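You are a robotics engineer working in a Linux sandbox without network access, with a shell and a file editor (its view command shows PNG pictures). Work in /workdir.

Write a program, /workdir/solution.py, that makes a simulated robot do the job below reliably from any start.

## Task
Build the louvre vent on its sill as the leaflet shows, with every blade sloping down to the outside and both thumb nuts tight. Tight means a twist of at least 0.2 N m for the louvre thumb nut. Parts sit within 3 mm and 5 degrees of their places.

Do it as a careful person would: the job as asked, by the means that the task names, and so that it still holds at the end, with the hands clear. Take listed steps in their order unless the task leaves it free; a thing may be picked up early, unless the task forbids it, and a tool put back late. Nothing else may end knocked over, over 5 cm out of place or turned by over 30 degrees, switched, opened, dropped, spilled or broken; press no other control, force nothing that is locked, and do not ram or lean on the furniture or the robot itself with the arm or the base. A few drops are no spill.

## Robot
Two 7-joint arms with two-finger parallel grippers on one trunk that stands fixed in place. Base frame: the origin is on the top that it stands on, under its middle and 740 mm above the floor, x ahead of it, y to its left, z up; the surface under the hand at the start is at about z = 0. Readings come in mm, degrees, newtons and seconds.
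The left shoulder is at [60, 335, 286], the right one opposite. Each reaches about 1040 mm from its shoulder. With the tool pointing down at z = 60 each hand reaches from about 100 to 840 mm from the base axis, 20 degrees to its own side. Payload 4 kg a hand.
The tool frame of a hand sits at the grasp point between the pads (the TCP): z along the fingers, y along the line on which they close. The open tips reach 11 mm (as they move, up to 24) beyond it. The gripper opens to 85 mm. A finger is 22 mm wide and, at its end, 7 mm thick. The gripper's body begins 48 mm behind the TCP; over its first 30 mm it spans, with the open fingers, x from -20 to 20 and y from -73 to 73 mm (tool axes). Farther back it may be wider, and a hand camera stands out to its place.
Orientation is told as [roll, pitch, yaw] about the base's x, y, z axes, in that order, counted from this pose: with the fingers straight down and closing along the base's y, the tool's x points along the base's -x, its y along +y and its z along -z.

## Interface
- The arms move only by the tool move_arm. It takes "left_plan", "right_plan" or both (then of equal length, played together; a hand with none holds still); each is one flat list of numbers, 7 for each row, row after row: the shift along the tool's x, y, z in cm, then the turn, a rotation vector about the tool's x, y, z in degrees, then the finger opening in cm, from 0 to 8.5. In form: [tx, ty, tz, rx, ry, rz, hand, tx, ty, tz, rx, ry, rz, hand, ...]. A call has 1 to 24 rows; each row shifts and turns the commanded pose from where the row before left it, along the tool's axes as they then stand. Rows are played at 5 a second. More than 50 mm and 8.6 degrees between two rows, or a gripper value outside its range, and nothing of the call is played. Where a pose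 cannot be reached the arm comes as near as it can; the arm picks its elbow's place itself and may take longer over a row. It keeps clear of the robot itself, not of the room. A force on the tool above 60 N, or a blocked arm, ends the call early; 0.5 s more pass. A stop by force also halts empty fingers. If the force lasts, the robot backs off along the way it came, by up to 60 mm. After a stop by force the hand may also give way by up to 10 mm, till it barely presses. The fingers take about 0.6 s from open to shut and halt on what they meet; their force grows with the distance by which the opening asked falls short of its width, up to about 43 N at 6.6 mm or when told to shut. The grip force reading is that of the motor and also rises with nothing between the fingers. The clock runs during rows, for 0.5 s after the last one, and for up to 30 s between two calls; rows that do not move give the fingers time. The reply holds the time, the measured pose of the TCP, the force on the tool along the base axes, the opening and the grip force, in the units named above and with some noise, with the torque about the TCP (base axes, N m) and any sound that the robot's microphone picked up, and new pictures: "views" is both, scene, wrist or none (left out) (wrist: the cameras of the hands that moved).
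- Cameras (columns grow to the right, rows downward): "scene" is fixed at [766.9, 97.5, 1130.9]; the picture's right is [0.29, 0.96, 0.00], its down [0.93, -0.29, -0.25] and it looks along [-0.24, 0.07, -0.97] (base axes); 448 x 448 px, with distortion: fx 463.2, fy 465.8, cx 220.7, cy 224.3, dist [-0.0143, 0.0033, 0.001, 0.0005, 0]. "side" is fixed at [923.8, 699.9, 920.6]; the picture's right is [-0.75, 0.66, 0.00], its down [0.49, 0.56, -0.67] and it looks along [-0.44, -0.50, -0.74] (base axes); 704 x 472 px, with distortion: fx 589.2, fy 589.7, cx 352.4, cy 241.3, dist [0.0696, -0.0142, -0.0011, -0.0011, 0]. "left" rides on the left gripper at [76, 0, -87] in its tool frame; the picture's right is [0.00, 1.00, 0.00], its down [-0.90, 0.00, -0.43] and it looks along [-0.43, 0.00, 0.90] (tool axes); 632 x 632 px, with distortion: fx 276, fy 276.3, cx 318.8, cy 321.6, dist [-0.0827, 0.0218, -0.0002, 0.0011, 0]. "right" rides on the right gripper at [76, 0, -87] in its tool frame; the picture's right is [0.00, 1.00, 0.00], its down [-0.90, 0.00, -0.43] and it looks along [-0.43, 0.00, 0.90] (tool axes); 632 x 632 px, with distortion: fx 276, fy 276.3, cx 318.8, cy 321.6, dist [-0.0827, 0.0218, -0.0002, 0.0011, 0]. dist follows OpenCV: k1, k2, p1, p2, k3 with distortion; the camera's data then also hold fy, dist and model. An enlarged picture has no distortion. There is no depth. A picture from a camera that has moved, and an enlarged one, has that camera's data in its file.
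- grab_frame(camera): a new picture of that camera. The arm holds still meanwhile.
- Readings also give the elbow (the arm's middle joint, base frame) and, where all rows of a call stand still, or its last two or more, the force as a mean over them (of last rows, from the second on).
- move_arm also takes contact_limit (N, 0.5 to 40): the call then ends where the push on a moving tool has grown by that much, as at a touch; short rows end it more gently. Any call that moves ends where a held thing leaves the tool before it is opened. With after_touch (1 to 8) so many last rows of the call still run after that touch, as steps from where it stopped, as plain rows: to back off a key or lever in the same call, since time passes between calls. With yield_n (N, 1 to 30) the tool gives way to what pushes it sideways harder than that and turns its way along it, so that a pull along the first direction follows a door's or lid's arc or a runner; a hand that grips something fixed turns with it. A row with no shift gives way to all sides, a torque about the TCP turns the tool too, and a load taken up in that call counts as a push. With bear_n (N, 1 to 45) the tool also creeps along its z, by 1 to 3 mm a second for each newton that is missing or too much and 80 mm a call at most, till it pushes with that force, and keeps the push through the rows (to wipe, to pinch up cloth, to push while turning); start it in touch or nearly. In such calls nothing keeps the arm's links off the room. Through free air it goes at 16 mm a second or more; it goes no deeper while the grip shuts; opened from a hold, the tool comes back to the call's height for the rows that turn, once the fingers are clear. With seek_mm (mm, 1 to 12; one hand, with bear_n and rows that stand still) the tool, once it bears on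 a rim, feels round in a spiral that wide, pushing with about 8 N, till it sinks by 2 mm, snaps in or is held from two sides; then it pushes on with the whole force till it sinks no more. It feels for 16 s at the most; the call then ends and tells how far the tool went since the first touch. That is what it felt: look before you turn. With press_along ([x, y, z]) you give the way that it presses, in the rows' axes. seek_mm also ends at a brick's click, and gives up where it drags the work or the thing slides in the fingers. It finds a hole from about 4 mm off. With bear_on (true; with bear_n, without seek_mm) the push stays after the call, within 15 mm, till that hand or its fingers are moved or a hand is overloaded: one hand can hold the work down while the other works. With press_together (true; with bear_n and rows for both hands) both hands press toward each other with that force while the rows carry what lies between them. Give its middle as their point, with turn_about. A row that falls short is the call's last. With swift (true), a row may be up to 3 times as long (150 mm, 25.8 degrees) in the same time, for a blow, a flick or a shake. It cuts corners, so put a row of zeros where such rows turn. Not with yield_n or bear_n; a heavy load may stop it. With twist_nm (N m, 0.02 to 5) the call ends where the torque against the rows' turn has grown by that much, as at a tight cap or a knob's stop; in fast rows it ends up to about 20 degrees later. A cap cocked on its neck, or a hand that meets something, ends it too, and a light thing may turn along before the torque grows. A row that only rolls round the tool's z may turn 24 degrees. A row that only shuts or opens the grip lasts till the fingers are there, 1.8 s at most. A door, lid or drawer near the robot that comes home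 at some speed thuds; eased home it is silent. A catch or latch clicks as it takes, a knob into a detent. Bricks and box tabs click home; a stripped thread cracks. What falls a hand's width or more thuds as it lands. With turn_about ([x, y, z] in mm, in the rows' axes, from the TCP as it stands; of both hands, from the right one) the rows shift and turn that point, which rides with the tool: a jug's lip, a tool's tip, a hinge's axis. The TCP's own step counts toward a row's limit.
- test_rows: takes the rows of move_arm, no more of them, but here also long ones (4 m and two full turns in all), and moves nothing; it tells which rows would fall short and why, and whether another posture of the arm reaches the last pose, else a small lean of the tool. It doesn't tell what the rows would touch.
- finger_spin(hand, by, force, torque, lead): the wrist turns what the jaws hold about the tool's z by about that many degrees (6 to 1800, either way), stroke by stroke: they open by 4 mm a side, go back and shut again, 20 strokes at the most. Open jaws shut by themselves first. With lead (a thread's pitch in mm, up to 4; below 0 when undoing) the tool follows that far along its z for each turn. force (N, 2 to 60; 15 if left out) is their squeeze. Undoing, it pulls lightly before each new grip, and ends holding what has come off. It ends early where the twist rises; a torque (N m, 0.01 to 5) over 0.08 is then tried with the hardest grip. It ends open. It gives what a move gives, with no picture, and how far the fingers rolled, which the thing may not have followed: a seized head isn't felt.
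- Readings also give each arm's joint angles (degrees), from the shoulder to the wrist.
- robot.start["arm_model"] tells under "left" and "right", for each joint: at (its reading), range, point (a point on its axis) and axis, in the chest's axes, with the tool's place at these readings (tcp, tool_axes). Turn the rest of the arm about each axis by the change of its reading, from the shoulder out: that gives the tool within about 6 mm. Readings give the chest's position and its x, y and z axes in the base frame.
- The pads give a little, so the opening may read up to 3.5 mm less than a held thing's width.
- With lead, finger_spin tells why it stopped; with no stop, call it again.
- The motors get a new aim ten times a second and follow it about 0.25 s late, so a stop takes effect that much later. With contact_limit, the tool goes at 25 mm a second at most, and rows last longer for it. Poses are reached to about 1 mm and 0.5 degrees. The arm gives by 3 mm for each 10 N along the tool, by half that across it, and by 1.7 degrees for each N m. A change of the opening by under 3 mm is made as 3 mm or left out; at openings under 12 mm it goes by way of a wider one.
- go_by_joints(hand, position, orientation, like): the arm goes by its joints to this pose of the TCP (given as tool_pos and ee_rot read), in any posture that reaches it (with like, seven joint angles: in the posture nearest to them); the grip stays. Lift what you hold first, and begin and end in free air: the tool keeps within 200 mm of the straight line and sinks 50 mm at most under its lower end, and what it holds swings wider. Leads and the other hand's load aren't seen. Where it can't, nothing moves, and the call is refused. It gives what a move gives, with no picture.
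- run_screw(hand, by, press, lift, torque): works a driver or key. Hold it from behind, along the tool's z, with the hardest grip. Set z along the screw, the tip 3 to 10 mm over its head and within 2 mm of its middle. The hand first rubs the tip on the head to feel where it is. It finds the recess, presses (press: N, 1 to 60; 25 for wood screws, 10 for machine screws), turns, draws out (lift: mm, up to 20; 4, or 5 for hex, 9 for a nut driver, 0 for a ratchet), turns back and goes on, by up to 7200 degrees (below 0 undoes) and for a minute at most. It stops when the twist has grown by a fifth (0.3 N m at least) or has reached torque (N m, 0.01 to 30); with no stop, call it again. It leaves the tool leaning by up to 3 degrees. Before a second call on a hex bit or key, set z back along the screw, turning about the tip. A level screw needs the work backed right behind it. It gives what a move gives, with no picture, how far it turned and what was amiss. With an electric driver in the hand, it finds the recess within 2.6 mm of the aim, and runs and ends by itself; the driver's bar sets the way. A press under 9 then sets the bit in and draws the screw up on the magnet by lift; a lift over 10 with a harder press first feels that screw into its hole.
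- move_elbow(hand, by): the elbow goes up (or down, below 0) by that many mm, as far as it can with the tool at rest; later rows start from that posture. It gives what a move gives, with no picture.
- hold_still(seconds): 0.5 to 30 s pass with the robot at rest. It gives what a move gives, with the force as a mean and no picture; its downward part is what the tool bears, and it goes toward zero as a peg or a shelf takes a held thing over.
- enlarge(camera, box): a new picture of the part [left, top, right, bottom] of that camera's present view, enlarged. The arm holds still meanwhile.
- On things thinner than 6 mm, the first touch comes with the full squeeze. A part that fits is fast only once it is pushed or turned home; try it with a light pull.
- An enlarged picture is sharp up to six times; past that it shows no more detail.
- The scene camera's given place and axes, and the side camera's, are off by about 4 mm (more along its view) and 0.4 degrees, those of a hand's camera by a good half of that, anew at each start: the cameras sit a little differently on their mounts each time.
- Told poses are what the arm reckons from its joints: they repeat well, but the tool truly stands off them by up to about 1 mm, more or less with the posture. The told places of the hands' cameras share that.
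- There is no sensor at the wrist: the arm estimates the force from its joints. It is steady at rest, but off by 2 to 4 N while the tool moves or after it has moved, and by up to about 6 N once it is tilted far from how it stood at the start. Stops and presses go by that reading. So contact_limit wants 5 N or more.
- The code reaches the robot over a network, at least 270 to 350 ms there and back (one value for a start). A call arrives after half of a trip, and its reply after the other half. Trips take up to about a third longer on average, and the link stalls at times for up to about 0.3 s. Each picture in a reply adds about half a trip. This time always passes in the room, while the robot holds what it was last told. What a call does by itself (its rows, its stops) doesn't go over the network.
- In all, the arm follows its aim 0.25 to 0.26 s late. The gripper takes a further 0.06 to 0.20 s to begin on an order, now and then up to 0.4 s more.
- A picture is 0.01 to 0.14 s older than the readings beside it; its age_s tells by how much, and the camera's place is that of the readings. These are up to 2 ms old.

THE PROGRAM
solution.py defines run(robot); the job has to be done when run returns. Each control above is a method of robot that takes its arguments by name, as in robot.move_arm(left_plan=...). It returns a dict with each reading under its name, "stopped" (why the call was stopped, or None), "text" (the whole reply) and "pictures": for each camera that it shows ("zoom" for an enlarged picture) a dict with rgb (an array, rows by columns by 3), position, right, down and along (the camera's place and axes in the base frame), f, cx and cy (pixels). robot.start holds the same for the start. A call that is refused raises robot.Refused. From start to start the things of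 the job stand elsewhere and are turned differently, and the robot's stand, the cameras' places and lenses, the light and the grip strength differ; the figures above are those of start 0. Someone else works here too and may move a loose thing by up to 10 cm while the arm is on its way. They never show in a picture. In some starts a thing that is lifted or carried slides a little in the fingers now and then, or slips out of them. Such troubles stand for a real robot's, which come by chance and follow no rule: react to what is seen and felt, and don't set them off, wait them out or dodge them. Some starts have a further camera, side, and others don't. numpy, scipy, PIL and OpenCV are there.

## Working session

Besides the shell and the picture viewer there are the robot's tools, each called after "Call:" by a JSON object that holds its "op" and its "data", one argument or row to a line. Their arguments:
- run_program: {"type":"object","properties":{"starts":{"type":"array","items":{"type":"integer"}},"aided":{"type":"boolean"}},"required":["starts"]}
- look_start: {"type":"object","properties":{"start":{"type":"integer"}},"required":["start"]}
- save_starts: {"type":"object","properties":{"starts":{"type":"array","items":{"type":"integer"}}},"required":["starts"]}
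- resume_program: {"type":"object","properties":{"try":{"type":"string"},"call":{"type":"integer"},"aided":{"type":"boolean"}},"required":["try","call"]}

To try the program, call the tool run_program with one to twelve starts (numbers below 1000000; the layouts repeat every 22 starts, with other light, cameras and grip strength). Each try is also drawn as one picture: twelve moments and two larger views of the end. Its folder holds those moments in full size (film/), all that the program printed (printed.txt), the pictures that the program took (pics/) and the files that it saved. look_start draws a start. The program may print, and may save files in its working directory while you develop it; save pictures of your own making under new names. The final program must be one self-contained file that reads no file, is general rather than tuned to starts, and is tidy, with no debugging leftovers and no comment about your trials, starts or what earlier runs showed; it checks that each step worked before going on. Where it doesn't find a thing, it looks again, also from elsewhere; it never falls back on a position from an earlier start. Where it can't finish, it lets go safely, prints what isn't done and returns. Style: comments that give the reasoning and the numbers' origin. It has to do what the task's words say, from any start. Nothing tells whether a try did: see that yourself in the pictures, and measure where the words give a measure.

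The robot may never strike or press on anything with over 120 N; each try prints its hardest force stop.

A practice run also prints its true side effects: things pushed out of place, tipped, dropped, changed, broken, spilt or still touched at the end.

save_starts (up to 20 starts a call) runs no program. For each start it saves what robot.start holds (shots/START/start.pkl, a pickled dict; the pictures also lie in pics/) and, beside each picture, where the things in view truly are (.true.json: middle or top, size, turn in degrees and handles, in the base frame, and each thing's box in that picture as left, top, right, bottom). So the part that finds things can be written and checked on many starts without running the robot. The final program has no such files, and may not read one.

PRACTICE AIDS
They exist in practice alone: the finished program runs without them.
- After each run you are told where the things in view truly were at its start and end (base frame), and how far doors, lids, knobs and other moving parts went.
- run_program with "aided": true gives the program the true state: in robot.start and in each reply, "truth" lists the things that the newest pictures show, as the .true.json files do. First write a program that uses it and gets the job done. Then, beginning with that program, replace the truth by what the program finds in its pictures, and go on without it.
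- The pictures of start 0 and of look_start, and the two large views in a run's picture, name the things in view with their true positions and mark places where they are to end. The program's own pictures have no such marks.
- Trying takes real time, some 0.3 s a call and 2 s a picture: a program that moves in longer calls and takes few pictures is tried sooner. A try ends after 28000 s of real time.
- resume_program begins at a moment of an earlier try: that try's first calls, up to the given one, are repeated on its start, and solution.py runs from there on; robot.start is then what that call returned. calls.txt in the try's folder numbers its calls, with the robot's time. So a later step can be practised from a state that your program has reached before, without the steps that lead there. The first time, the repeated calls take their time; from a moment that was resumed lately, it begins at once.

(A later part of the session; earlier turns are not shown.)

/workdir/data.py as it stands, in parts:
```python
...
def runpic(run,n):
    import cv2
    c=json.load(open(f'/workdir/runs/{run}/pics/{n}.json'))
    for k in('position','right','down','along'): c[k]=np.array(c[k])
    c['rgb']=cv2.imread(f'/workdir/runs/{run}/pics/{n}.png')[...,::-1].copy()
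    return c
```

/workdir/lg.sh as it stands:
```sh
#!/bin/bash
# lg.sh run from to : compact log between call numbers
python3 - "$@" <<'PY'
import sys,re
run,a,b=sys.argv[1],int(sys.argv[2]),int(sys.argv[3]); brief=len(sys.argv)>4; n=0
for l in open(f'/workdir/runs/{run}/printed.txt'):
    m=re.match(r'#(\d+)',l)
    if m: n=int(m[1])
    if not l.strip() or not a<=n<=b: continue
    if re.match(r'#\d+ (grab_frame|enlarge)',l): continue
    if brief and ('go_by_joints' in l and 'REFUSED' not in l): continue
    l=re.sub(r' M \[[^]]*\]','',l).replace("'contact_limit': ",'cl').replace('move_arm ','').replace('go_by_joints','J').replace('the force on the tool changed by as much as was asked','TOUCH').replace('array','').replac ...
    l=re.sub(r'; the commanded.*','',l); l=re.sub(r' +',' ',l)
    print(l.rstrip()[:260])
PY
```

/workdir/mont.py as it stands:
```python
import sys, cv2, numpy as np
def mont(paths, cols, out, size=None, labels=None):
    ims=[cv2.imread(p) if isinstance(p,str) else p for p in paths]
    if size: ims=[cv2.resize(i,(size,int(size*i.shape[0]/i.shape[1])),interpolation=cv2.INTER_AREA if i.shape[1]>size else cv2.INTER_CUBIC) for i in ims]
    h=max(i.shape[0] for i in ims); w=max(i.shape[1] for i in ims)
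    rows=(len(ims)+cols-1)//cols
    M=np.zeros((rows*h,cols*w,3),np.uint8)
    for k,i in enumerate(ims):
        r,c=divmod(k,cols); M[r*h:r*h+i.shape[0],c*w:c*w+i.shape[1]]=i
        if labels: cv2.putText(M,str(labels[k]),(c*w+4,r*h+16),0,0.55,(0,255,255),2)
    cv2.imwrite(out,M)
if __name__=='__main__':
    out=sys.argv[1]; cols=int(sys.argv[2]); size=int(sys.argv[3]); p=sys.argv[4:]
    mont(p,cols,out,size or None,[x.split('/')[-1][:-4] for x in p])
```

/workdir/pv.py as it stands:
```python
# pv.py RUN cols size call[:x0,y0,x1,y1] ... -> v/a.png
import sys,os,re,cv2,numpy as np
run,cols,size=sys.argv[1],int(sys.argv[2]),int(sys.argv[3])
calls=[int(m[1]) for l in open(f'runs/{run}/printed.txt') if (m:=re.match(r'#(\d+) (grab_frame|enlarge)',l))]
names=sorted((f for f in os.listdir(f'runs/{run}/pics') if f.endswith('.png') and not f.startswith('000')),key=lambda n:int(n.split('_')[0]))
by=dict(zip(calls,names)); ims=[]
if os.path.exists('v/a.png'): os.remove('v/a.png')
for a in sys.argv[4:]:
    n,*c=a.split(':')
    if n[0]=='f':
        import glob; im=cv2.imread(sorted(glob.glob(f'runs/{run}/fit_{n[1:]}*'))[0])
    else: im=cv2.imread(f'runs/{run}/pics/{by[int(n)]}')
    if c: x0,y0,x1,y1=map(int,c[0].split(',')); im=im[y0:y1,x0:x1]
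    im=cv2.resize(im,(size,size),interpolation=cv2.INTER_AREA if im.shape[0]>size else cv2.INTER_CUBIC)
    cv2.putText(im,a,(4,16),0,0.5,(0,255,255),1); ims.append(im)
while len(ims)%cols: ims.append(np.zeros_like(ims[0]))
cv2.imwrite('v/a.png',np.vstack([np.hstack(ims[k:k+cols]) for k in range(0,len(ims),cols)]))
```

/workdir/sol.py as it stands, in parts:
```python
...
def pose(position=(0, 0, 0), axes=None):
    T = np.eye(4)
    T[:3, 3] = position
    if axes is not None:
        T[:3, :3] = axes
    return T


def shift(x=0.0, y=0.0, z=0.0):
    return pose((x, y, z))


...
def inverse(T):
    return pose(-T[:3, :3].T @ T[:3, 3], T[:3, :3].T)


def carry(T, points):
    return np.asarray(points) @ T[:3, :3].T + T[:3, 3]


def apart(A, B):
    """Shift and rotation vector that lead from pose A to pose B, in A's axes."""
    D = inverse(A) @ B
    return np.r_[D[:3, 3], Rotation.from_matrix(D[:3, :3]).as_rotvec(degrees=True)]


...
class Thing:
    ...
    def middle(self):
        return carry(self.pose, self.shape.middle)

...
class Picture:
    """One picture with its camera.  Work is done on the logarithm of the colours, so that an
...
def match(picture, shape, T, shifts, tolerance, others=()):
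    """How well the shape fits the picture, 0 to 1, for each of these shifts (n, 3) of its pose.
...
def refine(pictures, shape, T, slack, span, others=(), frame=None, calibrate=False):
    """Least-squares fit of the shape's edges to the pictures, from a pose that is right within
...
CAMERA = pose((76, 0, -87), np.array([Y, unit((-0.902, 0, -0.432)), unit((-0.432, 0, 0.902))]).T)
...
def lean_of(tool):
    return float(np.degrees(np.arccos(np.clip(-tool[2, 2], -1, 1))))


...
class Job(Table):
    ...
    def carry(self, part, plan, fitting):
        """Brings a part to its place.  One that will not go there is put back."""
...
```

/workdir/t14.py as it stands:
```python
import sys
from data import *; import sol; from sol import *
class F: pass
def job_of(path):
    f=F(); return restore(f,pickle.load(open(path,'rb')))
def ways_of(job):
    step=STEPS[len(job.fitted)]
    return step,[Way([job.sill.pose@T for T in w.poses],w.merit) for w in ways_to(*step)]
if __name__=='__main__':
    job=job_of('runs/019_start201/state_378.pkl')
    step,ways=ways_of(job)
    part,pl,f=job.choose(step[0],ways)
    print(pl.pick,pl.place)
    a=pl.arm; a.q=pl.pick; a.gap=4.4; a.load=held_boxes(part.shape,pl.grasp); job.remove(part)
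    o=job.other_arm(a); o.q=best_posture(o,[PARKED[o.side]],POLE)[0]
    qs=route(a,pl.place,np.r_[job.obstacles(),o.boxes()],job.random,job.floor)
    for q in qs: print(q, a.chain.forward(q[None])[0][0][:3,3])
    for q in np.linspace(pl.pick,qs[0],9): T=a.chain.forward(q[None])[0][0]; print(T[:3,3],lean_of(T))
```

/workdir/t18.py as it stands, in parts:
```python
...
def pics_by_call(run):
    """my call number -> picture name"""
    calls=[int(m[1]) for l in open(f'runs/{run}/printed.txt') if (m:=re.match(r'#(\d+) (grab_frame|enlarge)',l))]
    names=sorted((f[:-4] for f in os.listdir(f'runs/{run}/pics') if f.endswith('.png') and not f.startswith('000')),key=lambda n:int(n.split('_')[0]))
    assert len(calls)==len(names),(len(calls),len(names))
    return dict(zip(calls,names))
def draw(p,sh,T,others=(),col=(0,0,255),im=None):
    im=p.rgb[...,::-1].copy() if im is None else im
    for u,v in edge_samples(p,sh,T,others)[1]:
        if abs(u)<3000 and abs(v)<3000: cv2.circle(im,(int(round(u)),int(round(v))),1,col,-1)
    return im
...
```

View /workdir/v/a.png

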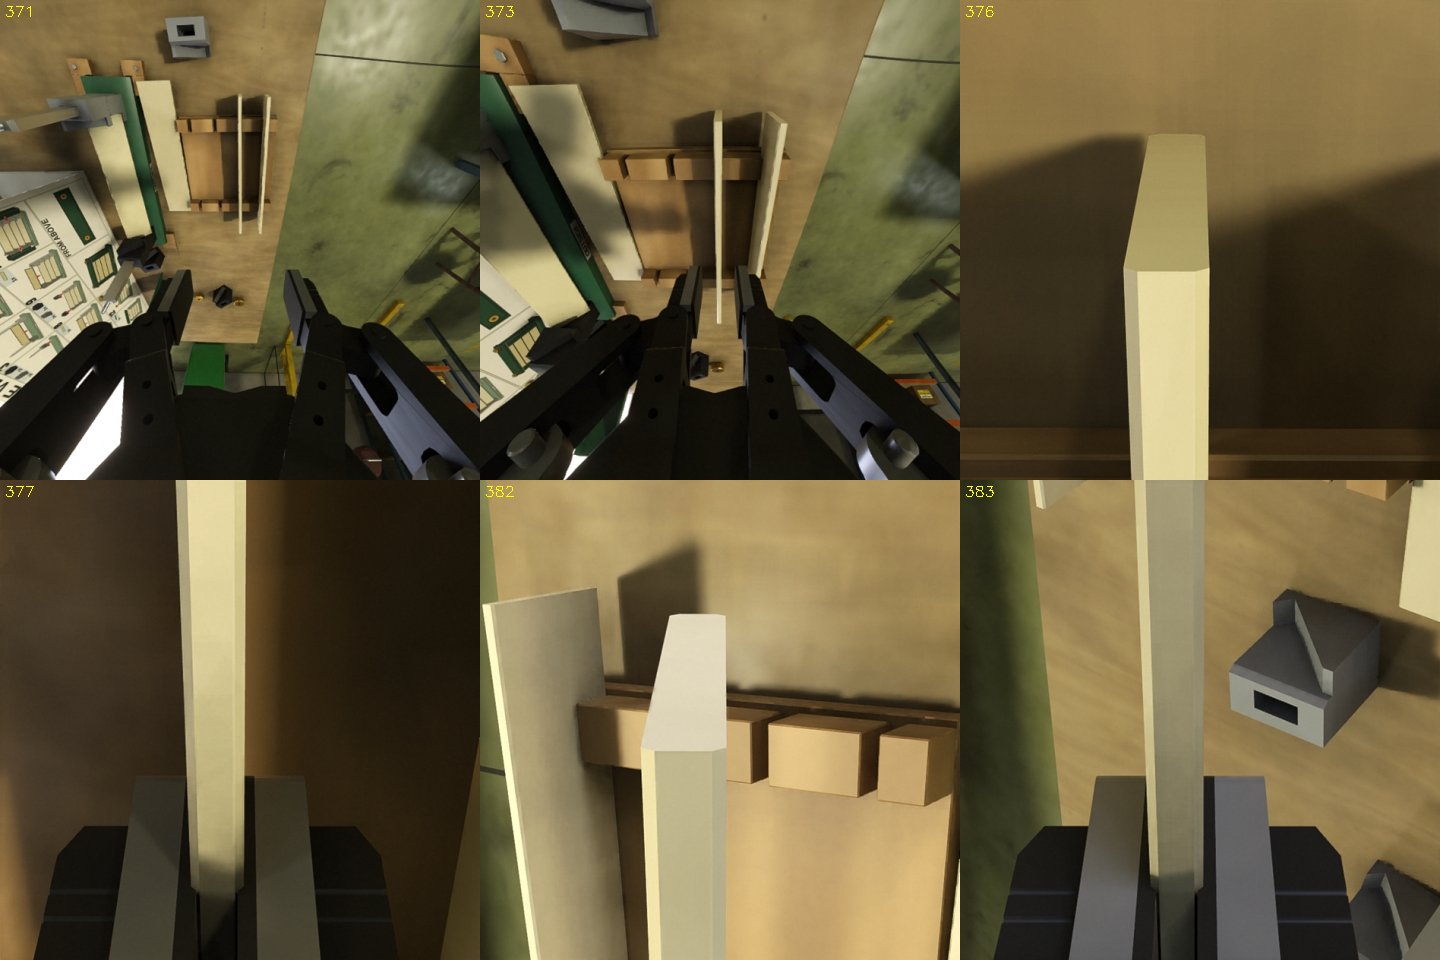

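```bash
cd /workdir && cat > t27.py <<'EOF'
# blade picks: lengthwise gauge on the enlarged corner picture
from t18 import *
import glob
def picks(run):
    L=[l for l in open(f'runs/{run}/printed.txt') if l.strip()]; state=None; out=[]
    for k,l in enumerate(L):
        if l.startswith('==='): state=int(l.split()[-1])
        if l.strip().startswith('held blade') and L[k-1].split()[1]=='enlarge' and L[k-2].split()[1]=='enlarge':
            n=[int(L[k-j].split()[0][1:]) for j in (2,1)]
            out.append((state,n,L[k-1].split()[2],'move_arm' in L[k-3]))
    return out
if __name__=='__main__':
  ims=[]
  for d in sorted(sum((glob.glob(f'runs/{a}*') for a in sys.argv[1:]),[])):
    run=d[5:]; by=pics_by_call(run)
    for state,n,name,first in picks(run):
        if not first: continue
        job=job_of(f'runs/{run}/state_{state:03d}.pkl'); arm=job.arms[name=='right']
        ps=[Picture(runpic(run,by[k]),arm.wood,arm.fix) for k in n]
        tool=ps[0].told@inverse(CAMERA); tool[:3,:3]=tool[:3,:3]
        b=min((t for t in job.loose if t.kind=='blade'),key=lambda t:np.linalg.norm(t.middle()-tool[:3,3])-0*1)
        b=min((t for t in job.loose if t.kind=='blade'),key=lambda t:abs(carry(inverse(t.pose),tool[:3,3])[1]))
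        y=tool[:3,1]; T=b.pose
        # into the fingers' plane
        R=Rotation.align_vectors([y*np.sign(y@T[:3,1])],[T[:3,1]])[0].as_matrix(); m=b.middle()
        T=pose(m+y*((tool[:3,3]-m)@y))@pose(axes=R)@pose(-m)@T
        s=np.arange(-12,12.1,0.25)
        T1=refine(ps,b.shape,T,(0,1,0,0.5,0,0.5),2)[0]
        sc=match(ps[0],b.shape,T1,np.outer(s,T[:3,0]),0.3)
        k=sc.argmax(); rest=sc[np.abs(s-s[k])>1.5]
        U,share=refine(ps,b.shape,T1@shift(s[k]),(1.5,1,0,0.5,0,0.5),1.5)
        print(run,n,'lean %3.0f'%lean_of(tool),'x %4.0f'%carry(inverse(T),tool[:3,3])[0],'best %5.2f'%s[k],'score %.2f next %.2f med %.2f'%(sc[k],rest.max(),np.median(sc)),'refined',apart(T,U),'%.2f'%share,flush=True)
        ims.append(draw(ps[0],b.shape,U))
  mont(ims[:48],8,'v/n1.jpg',185)
EOF
python3 t27.py 019 021 022
```

```text
022_start330 [467, 468] lean   0 x   -1 best -0.75 score 0.19 next 0.17 med 0.16 refined [-0.67  0.17 -0.   -0.05 -0.    0.15] 0.95
022_start330 [661, 662] lean   3 x   51 best  0.25 score 0.26 next 0.21 med 0.18 refined [ 0.14 -0.31 -0.   -0.08 -0.    0.1 ] 0.97
022_start330 [724, 725] lean  15 x    3 best -0.75 score 0.20 next 0.18 med 0.17 refined [-0.52  0.07  0.   -0.03 -0.    0.05] 0.97
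022_start331 [255, 256] lean   0 x   -1 best -1.00 score 0.19 next 0.17 med 0.16 refined [-0.93 -0.5   0.    0.04 -0.    0.14] 1.00
022_start331 [286, 287] lean   0 x   -0 best -0.75 score 0.19 next 0.17 med 0.16 refined [-0.85 -0.2   0.    0.01  0.   -0.11] 0.95
022_start331 [485, 486] lean   1 x   -0 best -0.50 score 0.19 next 0.17 med 0.16 refined [-0.5  -0.35  0.    0.03  0.   -0.02] 1.00
022_start332 [370, 371] lean   0 x   -1 best -0.50 score 0.19 next 0.17 med 0.16 refined [-0.37  0.9   0.   -0.09  0.    0.  ] 0.96
022_start332 [435, 436] lean   1 x   -1 best -0.50 score 0.20 next 0.17 med 0.16 refined [-0.49  1.    0.   -0.1   0.    0.17] 0.98
022_start332 [569, 570] lean   1 x   -1 best -0.50 score 0.19 next 0.17 med 0.16 refined [-0.4   1.05  0.   -0.1   0.    0.03] 0.98
022_start335 [210, 211] lean   0 x   -1 best -1.00 score 0.20 next 0.17 med 0.17 refined [-0.9   0.55  0.   -0.05  0.    0.04] 1.00
022_start335 [243, 244] lean   9 x    0 best  0.25 score 0.20 next 0.18 med 0.17 refined [ 0.21 -0.51  0.    0.05 -0.   -0.02] 1.00
022_start335 [308, 309] lean   0 x   -1 best -0.75 score 0.20 next 0.17 med 0.17 refined [-0.77  0.52 -0.   -0.05  0.    0.01] 1.00
022_start342 [242, 243] lean   0 x  -50 best  0.00 score 0.25 next 0.21 med 0.18 refined [-0.03  0.48 -0.   -0.22  0.    0.07] 0.95
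022_start342 [279, 280] lean   0 x  -51 best -0.25 score 0.25 next 0.22 med 0.18 refined [-0.21  0.14  0.   -0.11  0.   -0.17] 0.99
022_start342 [344, 345] lean  15 x  -29 best -0.50 score 0.24 next 0.21 med 0.17 refined [-0.59  0.47  0.   -0.2   0.    0.06] 0.97
022_start342 [376, 377] lean  15 x   22 best  1.25 score 0.24 next 0.20 med 0.16 refined [ 1.34 -0.42 -0.    0.36  0.    0.06] 0.99
022_start342 [450, 451] lean  14 x  -29 best  0.00 score 0.22 next 0.18 med 0.15 refined [-0.01  0.61  0.    0.11 -0.    0.05] 0.99
022_start342 [523, 524] lean  15 x   29 best  0.00 score 0.22 next 0.19 med 0.15 refined [-0.11 -0.34 -0.    0.26 -0.    0.03] 1.00
022_start342 [580, 581] lean  30 x    6 best -2.00 score 0.22 next 0.19 med 0.19 refined [-1.84  0.59  0.   -0.08  0.    0.04] 0.98
022_start344 [230, 231] lean   0 x   -1 best -0.25 score 0.19 next 0.17 med 0.16 refined [-0.3   0.78 -0.   -0.08  0.    0.14] 0.95
022_start344 [263, 264] lean   0 x   -0 best  0.00 score 0.20 next 0.17 med 0.16 refined [-0.01  0.88 -0.   -0.09  0.    0.28] 0.95
022_start344 [345, 346] lean   0 x    0 best  0.00 score 0.19 next 0.17 med 0.16 refined [ 0.16  0.63 -0.   -0.07  0.    0.09] 0.95
```

```bash
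cd /workdir && python3 t25.py 019 021 022 | grep -v 'lean  *-\?[01] ' ; ./lg.sh 022_start342 570 612 b
```

```text
021_start254 #175 lean -15 dM [0.04 0.1 ] dFl [0.8 0. ] dl [-0.3  0.6] dFn [-1.3  2. ] | seat [ 0.3 -0.4 -0.4] ['0.49', '0.95'] 
021_start254 #236 lean -16 dM [-0.09  0.1 ] dFl [-1.6 -0.5] dl [ 0.4 -0.4] dFn [-0.8 -2.6] | seat [0.8 0.7 3.3] ['0.54', '0.97'] T
021_start254 #407 lean -13 dM [-0.07 -0.35] dFl [0.4 0.1] dl [4.1 8.4] dFn [0.9 6. ] | seat [ 1.6  1.8 -0. ] ['0.21', '0.56'] 
022_start330 #732 lean -15 dM [ 0.1  -0.21] dFl [0.2 0.4] dl [1.3 3.4] dFn [-0.6  1.7] | seat [-0.6  0.4 -0.3] ['0.37', '0.99'] 
022_start342 #393 lean -14 dM [0.05 0.15] dFl [1.4 2.1] dl [0.  2.4] dFn [3.  5.4] | seat [ 1.2 -0.2 -0.6] ['0.21', '0.47'] 
022_start342 #467 lean  15 dM [-0.29] dFl [-1.6] dl [-0.2] dFn [-0.6] | seat [-0.9 -0.4 -0.5] ['0.26', '0.38'] 
022_start342 #540 lean -16 dM [0.07] dFl [0.9] dl [2.] dFn [0.] | seat [-0.3 -0.7 -0.4] ['0.26', '0.38'] 
022_start342 #588 lean -29 dM [-0.22 -0.42] dFl [-1.6 -1.6] dl [1.  0.5] dFn [1.9 3.8] | seat [-0.3  4.5  0.9] ['0.35', '0.75'] T
 identify blade [0.6,0.64,0.39,0.12,0.64] 0.73 [417.04 166.16 10.7 ] [-0.05 1. 0.05] [-1. -0.05 0.02]
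=== fitted 5 at call 573
 PLAN ('blade',0,1) blade True left 0.28 lean 30.0 44.81 [568.33 193.91 30.5 ]
 locate blade 0.83 1.0 [-1.05 -0.63 0. 0. -0. -0.03]
#576 2145s left {cl14} [566.2,199.3,110.9] [0.1,30.0,92.7] F [-0.2,-2.8,1.6] gap 20.7 0.0
 locate blade 0.6 1.0 [-0.53 0.19 0. -0. 0. 0. ]
#578 2149s left {cl14} [567.6,200.0,55.7] [0.0,30.0,92.7] F [-1.2,-1.8,2.8] gap 20.7 0.0
#579 2150s left {} [567.5,200.0,55.8] [0.0,30.0,92.6] F [-1.2,-1.7,3.0] gap 4.5 25.5
 held blade 0.97 [-0.31 0.57 -1.53 0.02 0.45 -0.05]
#582 2161s left {cl14} [566.8,200.5,281.6] [0.0,29.9,92.6] F [-0.5,-2.2,-0.1] gap 4.5 25.6
 frame 0.44 [-0.26 0.91 -0.22 0.13 0.02 -0.11]
 held blade 0.97 [-0.61 0.55 -1.05 0.06 0.71 -0.12]
 slide [0.31 0.03 0.48 0.04 0.26 0.07]
#588 2175s left {cl14} [336.3,162.5,144.8] [38.9,24.3,-71.8] F [-0.5,-3.0,-1.3] gap 4.5 25.4
#589 2179s left {cl8} [337.3,161.8,112.1] [39.1,23.6,-72.1] F [0.8,-1.4,0.2] gap 4.5 26.3
#590 2181s left {cl8} [338.9,162.3,108.1] [39.7,23.5,-71.8] F [2.2,-1.4,1.5] gap 4.5 25.8 stopped in row 5 (left hand): TOUCH
 at seat [-0.33 4.52 0.87 0.98 -0.24 0.08]
#591 2182s left {} [339.2,161.9,108.0] [39.5,23.5,-71.7] F [-1.0,1.0,-1.4] gap 20.7 0.1
#592 2185s left {cl14} [321.5,145.9,129.1] [38.7,23.6,-72.2] F [-0.9,0.3,-0.5] gap 20.7 0.0
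#593 2191s left {cl14} [324.4,146.6,267.5] [38.7,23.6,-72.2] F [-0.3,-1.5,-1.1] gap 20.7 0.1
 frame 0.89 [-0.99 -0.25 0.23 0.03 0.06 -0.08]
 seated blade 0.35 0.75 [-0.2 -0.1 3.63 -6.84 0.46 0.37]
setback: the blade is not seen in its place
=== fitted 5 at call 594
 seated blade 0.34 0.53 [-1. -3. 1.64 -9.1 -0.46 -0.37]
 hunt blade []
```

```bash
cd /workdir && grep -n '^#58[3-7]\|^#59[4-9]' runs/022_start342/printed.txt | cut -c1-120; python3 pv.py 022_start342 3 480 585 586 587 594 f594_0 f60
```

```text
799:#583 2164s go_by_joints left {'dq': 0} [317.4, 175.2, 390.3] [18.4, 20.2, 10.6] F [0.4, -1.5, -1.4] M [0.25, -0.2, -
800:#584 2168s go_by_joints left {'dq': 1} [339.3, 161.7, 273.0] [38.9, 24.2, -71.9] F [1.9, -0.6, 0.5] M [0.1, 0.3, 0.1
801:#585 grab_frame left
803:#586 enlarge left
804:#587 enlarge left
814:#594 grab_frame left
819:#595 2199s go_by_joints left {'dq': 2} [306.1, 214.2, 344.8] [0.1, 8.0, 135.1] F [-1.4, -0.4, 1.2] M [0.0, -0.43, 0.
820:#596 enlarge left
821:#597 2208s go_by_joints left {'dq': 2} [330.3, 237.9, 342.7] [-7.4, -19.1, -44.5] F [-2.0, -1.7, 2.4] M [0.15, -0.3,
822:#598 enlarge left
823:#599 2216s go_by_joints left {'dq': 3} [344.4, 175.4, 331.9] [0.9, -5.3, 155.9] F [-0.5, -0.7, 1.4] M [0.05, -0.23, 
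```

View /workdir/v/a.png

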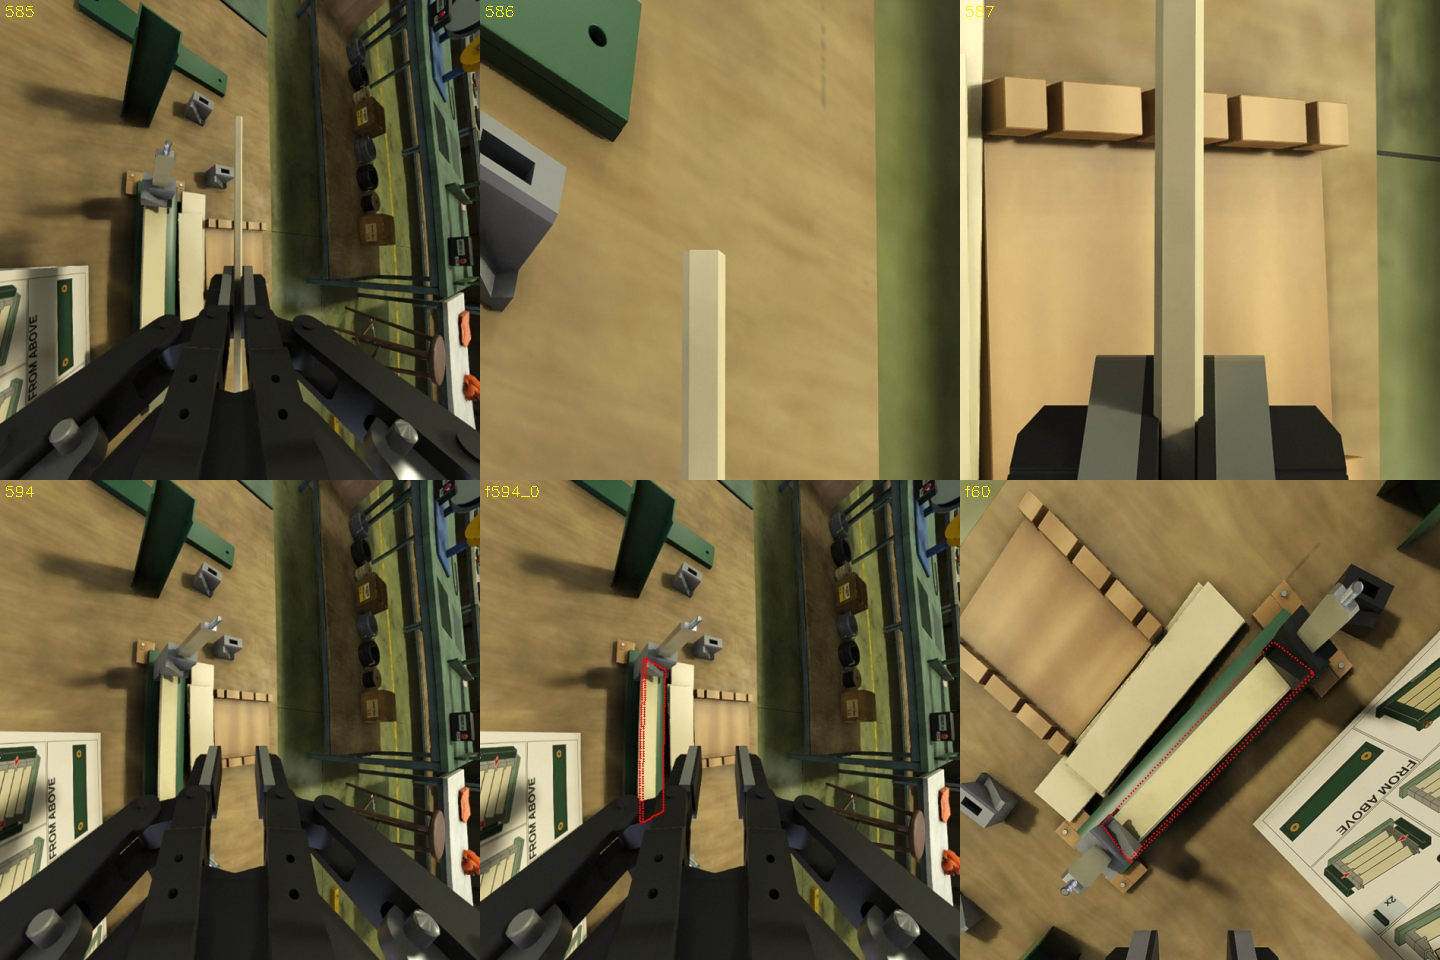

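```bash
cd /workdir && ls runs/022_start342 | grep -v '^fit\|^state'; ls runs/022_start342/film; grep -n 'PLAN\|seated\|setback\|blade:' runs/022_start342/printed.txt | cut -c1-170 | sed -n 1,80p; python3 pv.py 022_start342 3 480 596 598 600
```

```text
calls.txt
film
film.png
pics
printed.txt
solution.py
00_0s.png
01_67s.png
02_131s.png
03_258s.png
04_417s.png
05_648s.png
06_911s.png
07_1186s.png
08_1477s.png
09_1830s.png
10_2264s.png
11_2672s.png
109:setback: DEV dropped the nut from 56 at [ 450. -163.   73.]
149:setback: DEV dropped the black holder from 55 at [434. -10.  84.]
239:setback: DEV dropped the head from 95 at [361. 579.  97.]
266:    PLAN ('grey holder', 1, 0) grey holder True left 0.42 lean 35.0 35.0 [577.76 373.45  20.  ]
292:    seated grey holder 0.6 0.91 [-1.26 -0.39  0.43  0.08 -0.02 -0.21]
294:    PLAN ('black holder', -1, 0) black holder True left 0.24 lean 40.0 40.0 [567.45 -91.21  20.  ]
321:    seated black holder 0.65 0.96 [-0.05  0.29  0.71  0.17  0.33  0.07]
323:    PLAN ('blade', 0, 0) blade True right 0.37 lean 0.0 35.0 [462.57 189.03  30.5 ]
341:setback: DEV dropped the blade from 101 at [434. 212. 132.]
369:    PLAN ('blade', 0, 0) blade True right 0.24 lean 0.0 35.0 [497.54 190.97  30.5 ]
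402:    seated blade 0.74 0.84 [-1.97  0.1   0.04 -0.27  1.27  0.55]
404:    PLAN ('grey holder', 1, 1) grey holder True left 0.47 lean 45.0 45.0 [528.76 451.77  20.  ]
433:    seated grey holder 0.59 0.92 [-0.06 -0.12 -0.68 -1.15  0.6  -0.11]
435:    PLAN ('black holder', -1, 1) black holder True left 0.44 lean 40.0 40.0 [533.59 -23.97  20.  ]
463:    seated black holder 0.64 0.93 [ 0.17  0.32  0.61 -0.07  0.09 -0.14]
465:    PLAN ('blade', 0, 1) blade True right 0.25 lean 15.0 37.7 [532.53 192.54  30.5 ]
491:blade: it has slid in the fingers
499:blade: it has slid in the fingers
515:setback: the blade did not get to its place
518:    PLAN ('blade', 0, 1) blade True left 0.23 lean 15.0 37.7 [532.08 192.1   30.5 ]
544:blade: it does not get down to its ledges
563:    seated blade 0.21 0.47 [-1.62 -1.59 -0.71 -3.07  0.89  0.61]
564:setback: the blade is not seen in its place
573:    seated blade 0.26 0.38 [ 0.55 -6.6   4.89 -8.79  0.24  0.08]
612:    PLAN ('blade', 0, 1) blade True left 0.29 lean 15.0 37.7 [567.48 194.14  30.5 ]
635:blade: it has slid in the fingers
643:blade: it has slid in the fingers
657:setback: the blade did not get to its place
666:    seated blade 0.26 0.38 [ 0.94 -6.37  4.47 -8.79  0.38  0.22]
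706:    PLAN ('blade', 0, 1) blade True left 0.29 lean 15.0 37.7 [567.73 193.69  30.5 ]
729:blade: it has slid in the fingers
737:blade: it has slid in the fingers
751:setback: the blade did not get to its place
760:    seated blade 0.26 0.38 [ 0.21 -6.26  4.29 -8.16  0.3   0.12]
786:    PLAN ('blade', 0, 1) blade True left 0.28 lean 30.0 44.81 [568.33 193.91  30.5 ]
816:    seated blade 0.35 0.75 [-0.2  -0.1   3.63 -6.84  0.46  0.37]
817:setback: the blade is not seen in its place
826:    seated blade 0.34 0.53 [-1.   -3.    1.64 -9.1  -0.46 -0.37]
865:setback: no way to fit a blade
875:    seated blade 0.35 0.54 [-0.84 -2.92  1.56 -9.08 -0.67 -0.52]
917:setback: no way to fit a blade
927:    seated blade 0.35 0.54 [-1.04 -2.67  0.8  -9.24 -0.25 -0.2 ]
972:[77] setback: DEV dropped the nut from 56 at [ 450. -163.   73.]
974:[108] setback: DEV dropped the black holder from 55 at [434. -10.  84.]
978:[175] setback: DEV dropped the head from 95 at [361. 579.  97.]
980:[246] setback: DEV dropped the blade from 101 at [434. 212. 132.]
982:[352] blade: it has slid in the fingers
983:[356] blade: it has slid in the fingers
985:[367] setback: the blade did not get to its place
986:[386] blade: it does not get down to its ledges
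987:[399] setback: the blade is not seen in its place
988:[457] blade: it has slid in the fingers
989:[461] blade: it has slid in the fingers
990:[471] setback: the blade did not get to its place
991:[530] blade: it has slid in the fingers
992:[534] blade: it has slid in the fingers
993:[544] setback: the blade did not get to its place
994:[594] setback: the blade is not seen in its place
995:[636] setback: no way to fit a blade
996:[682] setback: no way to fit a bladeTraceback (most recent call last):
  File "/workdir/pv.py", line 12, in <module>
    else: im=cv2.imread(f'runs/{run}/pics/{by[int(n)]}')
                                           ~~^^^^^^^^
KeyError: 600
```

View /workdir/v/a.png

```text
The path /workdir/v/a.png does not exist. Please provide a valid path.
```

```bash
cd /workdir && python3 pv.py 022_start342 2 720 596 598 f60 f601_0 2>&1 | tail -1; ls runs/022_start342/fit_6*
```

```text
runs/022_start342/fit_601_0_blade.jpg
runs/022_start342/fit_601_1_blade.jpg
runs/022_start342/fit_601_2_blade.jpg
runs/022_start342/fit_644_0_blade.jpg
runs/022_start342/fit_644_1_blade.jpg
runs/022_start342/fit_644_2_blade.jpg
runs/022_start342/fit_690_0_blade.jpg
runs/022_start342/fit_690_1_blade.jpg
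runs/022_start342/fit_690_2_blade.jpg
```

```bash
cd /workdir && python3 pv.py 022_start342 2 720 596 598 f644_0 f644_1
```

```text
(no output)
```

View /workdir/v/a.png

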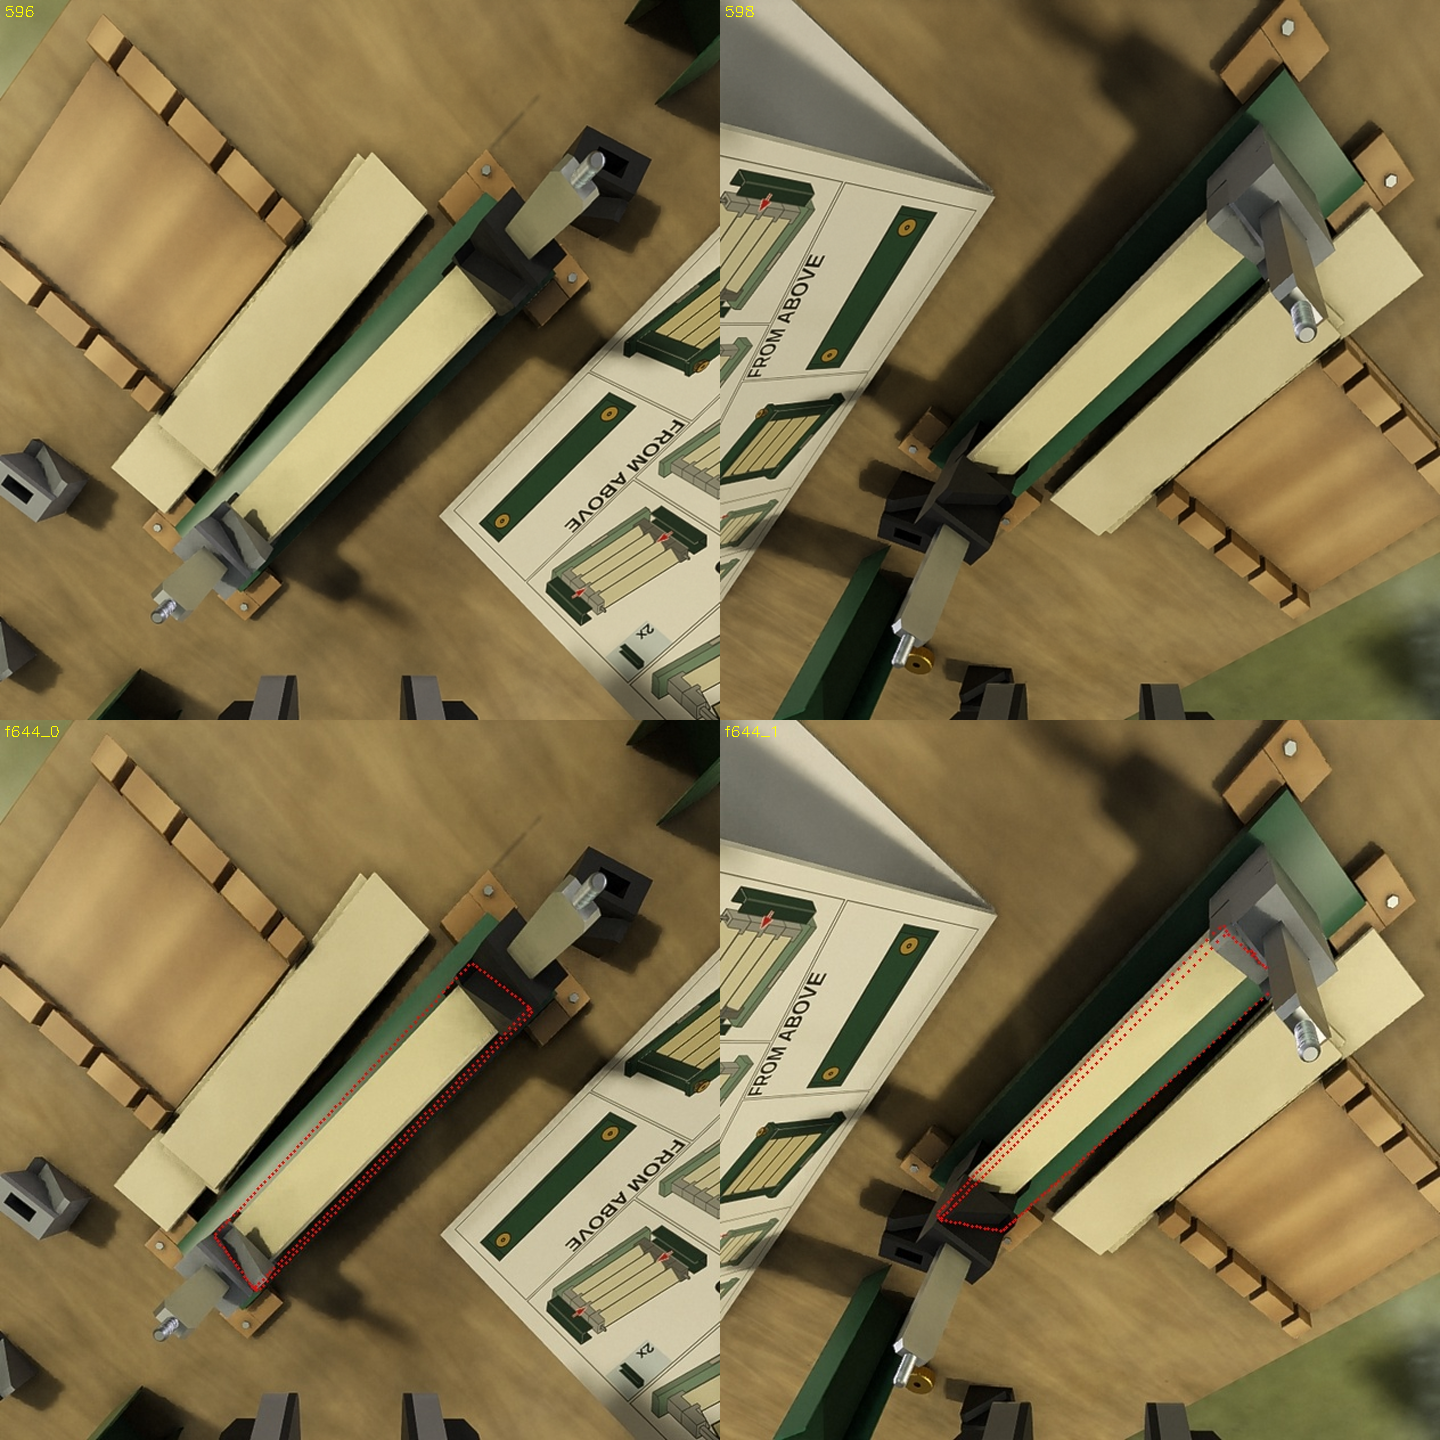

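```bash
cd /workdir && python3 - <<'EOF'
import glob,re,collections,numpy as np
np.set_printoptions(precision=2,suppress=True,linewidth=200)
S=collections.defaultdict(list)
for f in sorted(glob.glob('runs/019*/printed.txt')+glob.glob('runs/02[12]*/printed.txt')):
    L=[l for l in open(f) if l.strip()]
    for k,l in enumerate(L):
        m=re.match(r'\s+seated (.*?) ([\d.]+) ([\d.]+) \[(.*)\]',l)
        if m:
            multi='frame' not in L[k-1]; ok=not L[k+1].startswith('setback') and not multi
            v=[float(m[2]),float(m[3])]+[float(x) for x in m[4].split()]
            if ok: S[m[1].split()[-1]].append(v)
            else: print(f[5:17],'multi' if multi else 'single',m[1],np.array(v),L[k+1][:20].strip())
for k,v in S.items():
    v=np.array(v); print(k,len(v),'score',np.sort(v[:,0])[:4],'share',np.sort(v[:,1])[:6],'max off',np.abs(v[:,2:]).max(0))
EOF
```

```text
021_start248 single grey holder [ 0.58  0.9   0.43 -0.28  3.39 -0.2  -0.34 -0.11] setback: the grey ho
021_start248 multi grey holder [ 0.67  0.63  0.84 -0.24  1.55 -0.61 -0.09  0.  ] === fitted 7 at call
021_start254 single blade [ 0.21  0.56 -3.84 -0.24 -1.88  3.53  1.85  0.62] setback: the blade i
021_start254 multi blade [ 0.34  0.5  -0.67  2.05  0.67  2.84 -2.65 -0.72] #421 1485s go_by_joi
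021_start254 multi blade [ 0.33  0.47 -0.67  1.53  1.48  2.55 -1.62 -0.44] #462 1611s go_by_joi
021_start254 multi blade [ 0.35  0.49 -0.02  2.49  0.16  3.45 -2.57 -0.62] #503 1737s go_by_joi
021_start254 multi blade [ 0.34  0.53 -0.88  0.59  3.34  2.17 -0.    0.2 ] #544 1860s go_by_joi
021_start254 multi blade [ 0.34  0.51 -0.39  1.89  1.09  3.24 -1.68 -0.47] #585 1987s go_by_joi
022_start331 single black holder [ 0.55  0.92 -0.61  0.14  3.89 -0.82  0.95 -0.06] setback: the black h
022_start331 multi black holder [ 0.54  0.54  0.93 -2.49  0.02 -0.17 -1.73  0.24] #356 1417s go_by_joi
022_start331 multi black holder [ 0.66  0.66  2.23 -0.63  0.5  -0.08 -0.12  1.38] === fitted 5 at call
022_start342 single blade [ 0.21  0.47 -1.62 -1.59 -0.71 -3.07  0.89  0.61] setback: the blade i
022_start342 multi blade [ 0.26  0.38  0.55 -6.6   4.89 -8.79  0.24  0.08] #407 1603s go_by_joi
022_start342 multi blade [ 0.26  0.38  0.94 -6.37  4.47 -8.79  0.38  0.22] #479 1809s go_by_joi
022_start342 multi blade [ 0.26  0.38  0.21 -6.26  4.29 -8.16  0.3   0.12] #552 2031s go_by_joi
022_start342 single blade [ 0.35  0.75 -0.2  -0.1   3.63 -6.84  0.46  0.37] setback: the blade i
022_start342 multi blade [ 0.34  0.53 -1.   -3.    1.64 -9.1  -0.46 -0.37] #602 2233s go_by_joi
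022_start342 multi blade [ 0.35  0.54 -0.84 -2.92  1.56 -9.08 -0.67 -0.52] #645 2392s go_by_joi
022_start342 multi blade [ 0.35  0.54 -1.04 -2.67  0.8  -9.24 -0.25 -0.2 ] #691 2556s go_by_joi
holder 80 score [0.37 0.45 0.46 0.48] share [0.76 0.76 0.77 0.8  0.81 0.81] max off [1.66 1.   2.34 1.5  1.75 1.05]
blade 37 score [0.37 0.4  0.43 0.48] share [0.83 0.84 0.91 0.94 0.95 0.95] max off [1.97 1.77 2.69 4.37 1.27 0.84]
channel 10 score [0.47 0.53 0.58 0.59] share [0.83 0.83 0.91 0.91 0.93 0.93] max off [1.97 1.52 2.   0.2  0.71 0.73]
head 5 score [0.64 0.64 0.65 0.66] share [0.95 0.96 0.96 0.98 1.  ] max off [1.06 0.67 1.29 0.94 0.46 0.16]
nut 9 score [0.66 0.67 0.69 0.7 ] share [0.7  0.82 0.82 0.88 0.89 0.89] max off [0.64 1.15 0.92 1.35 1.47 0.  ]
```

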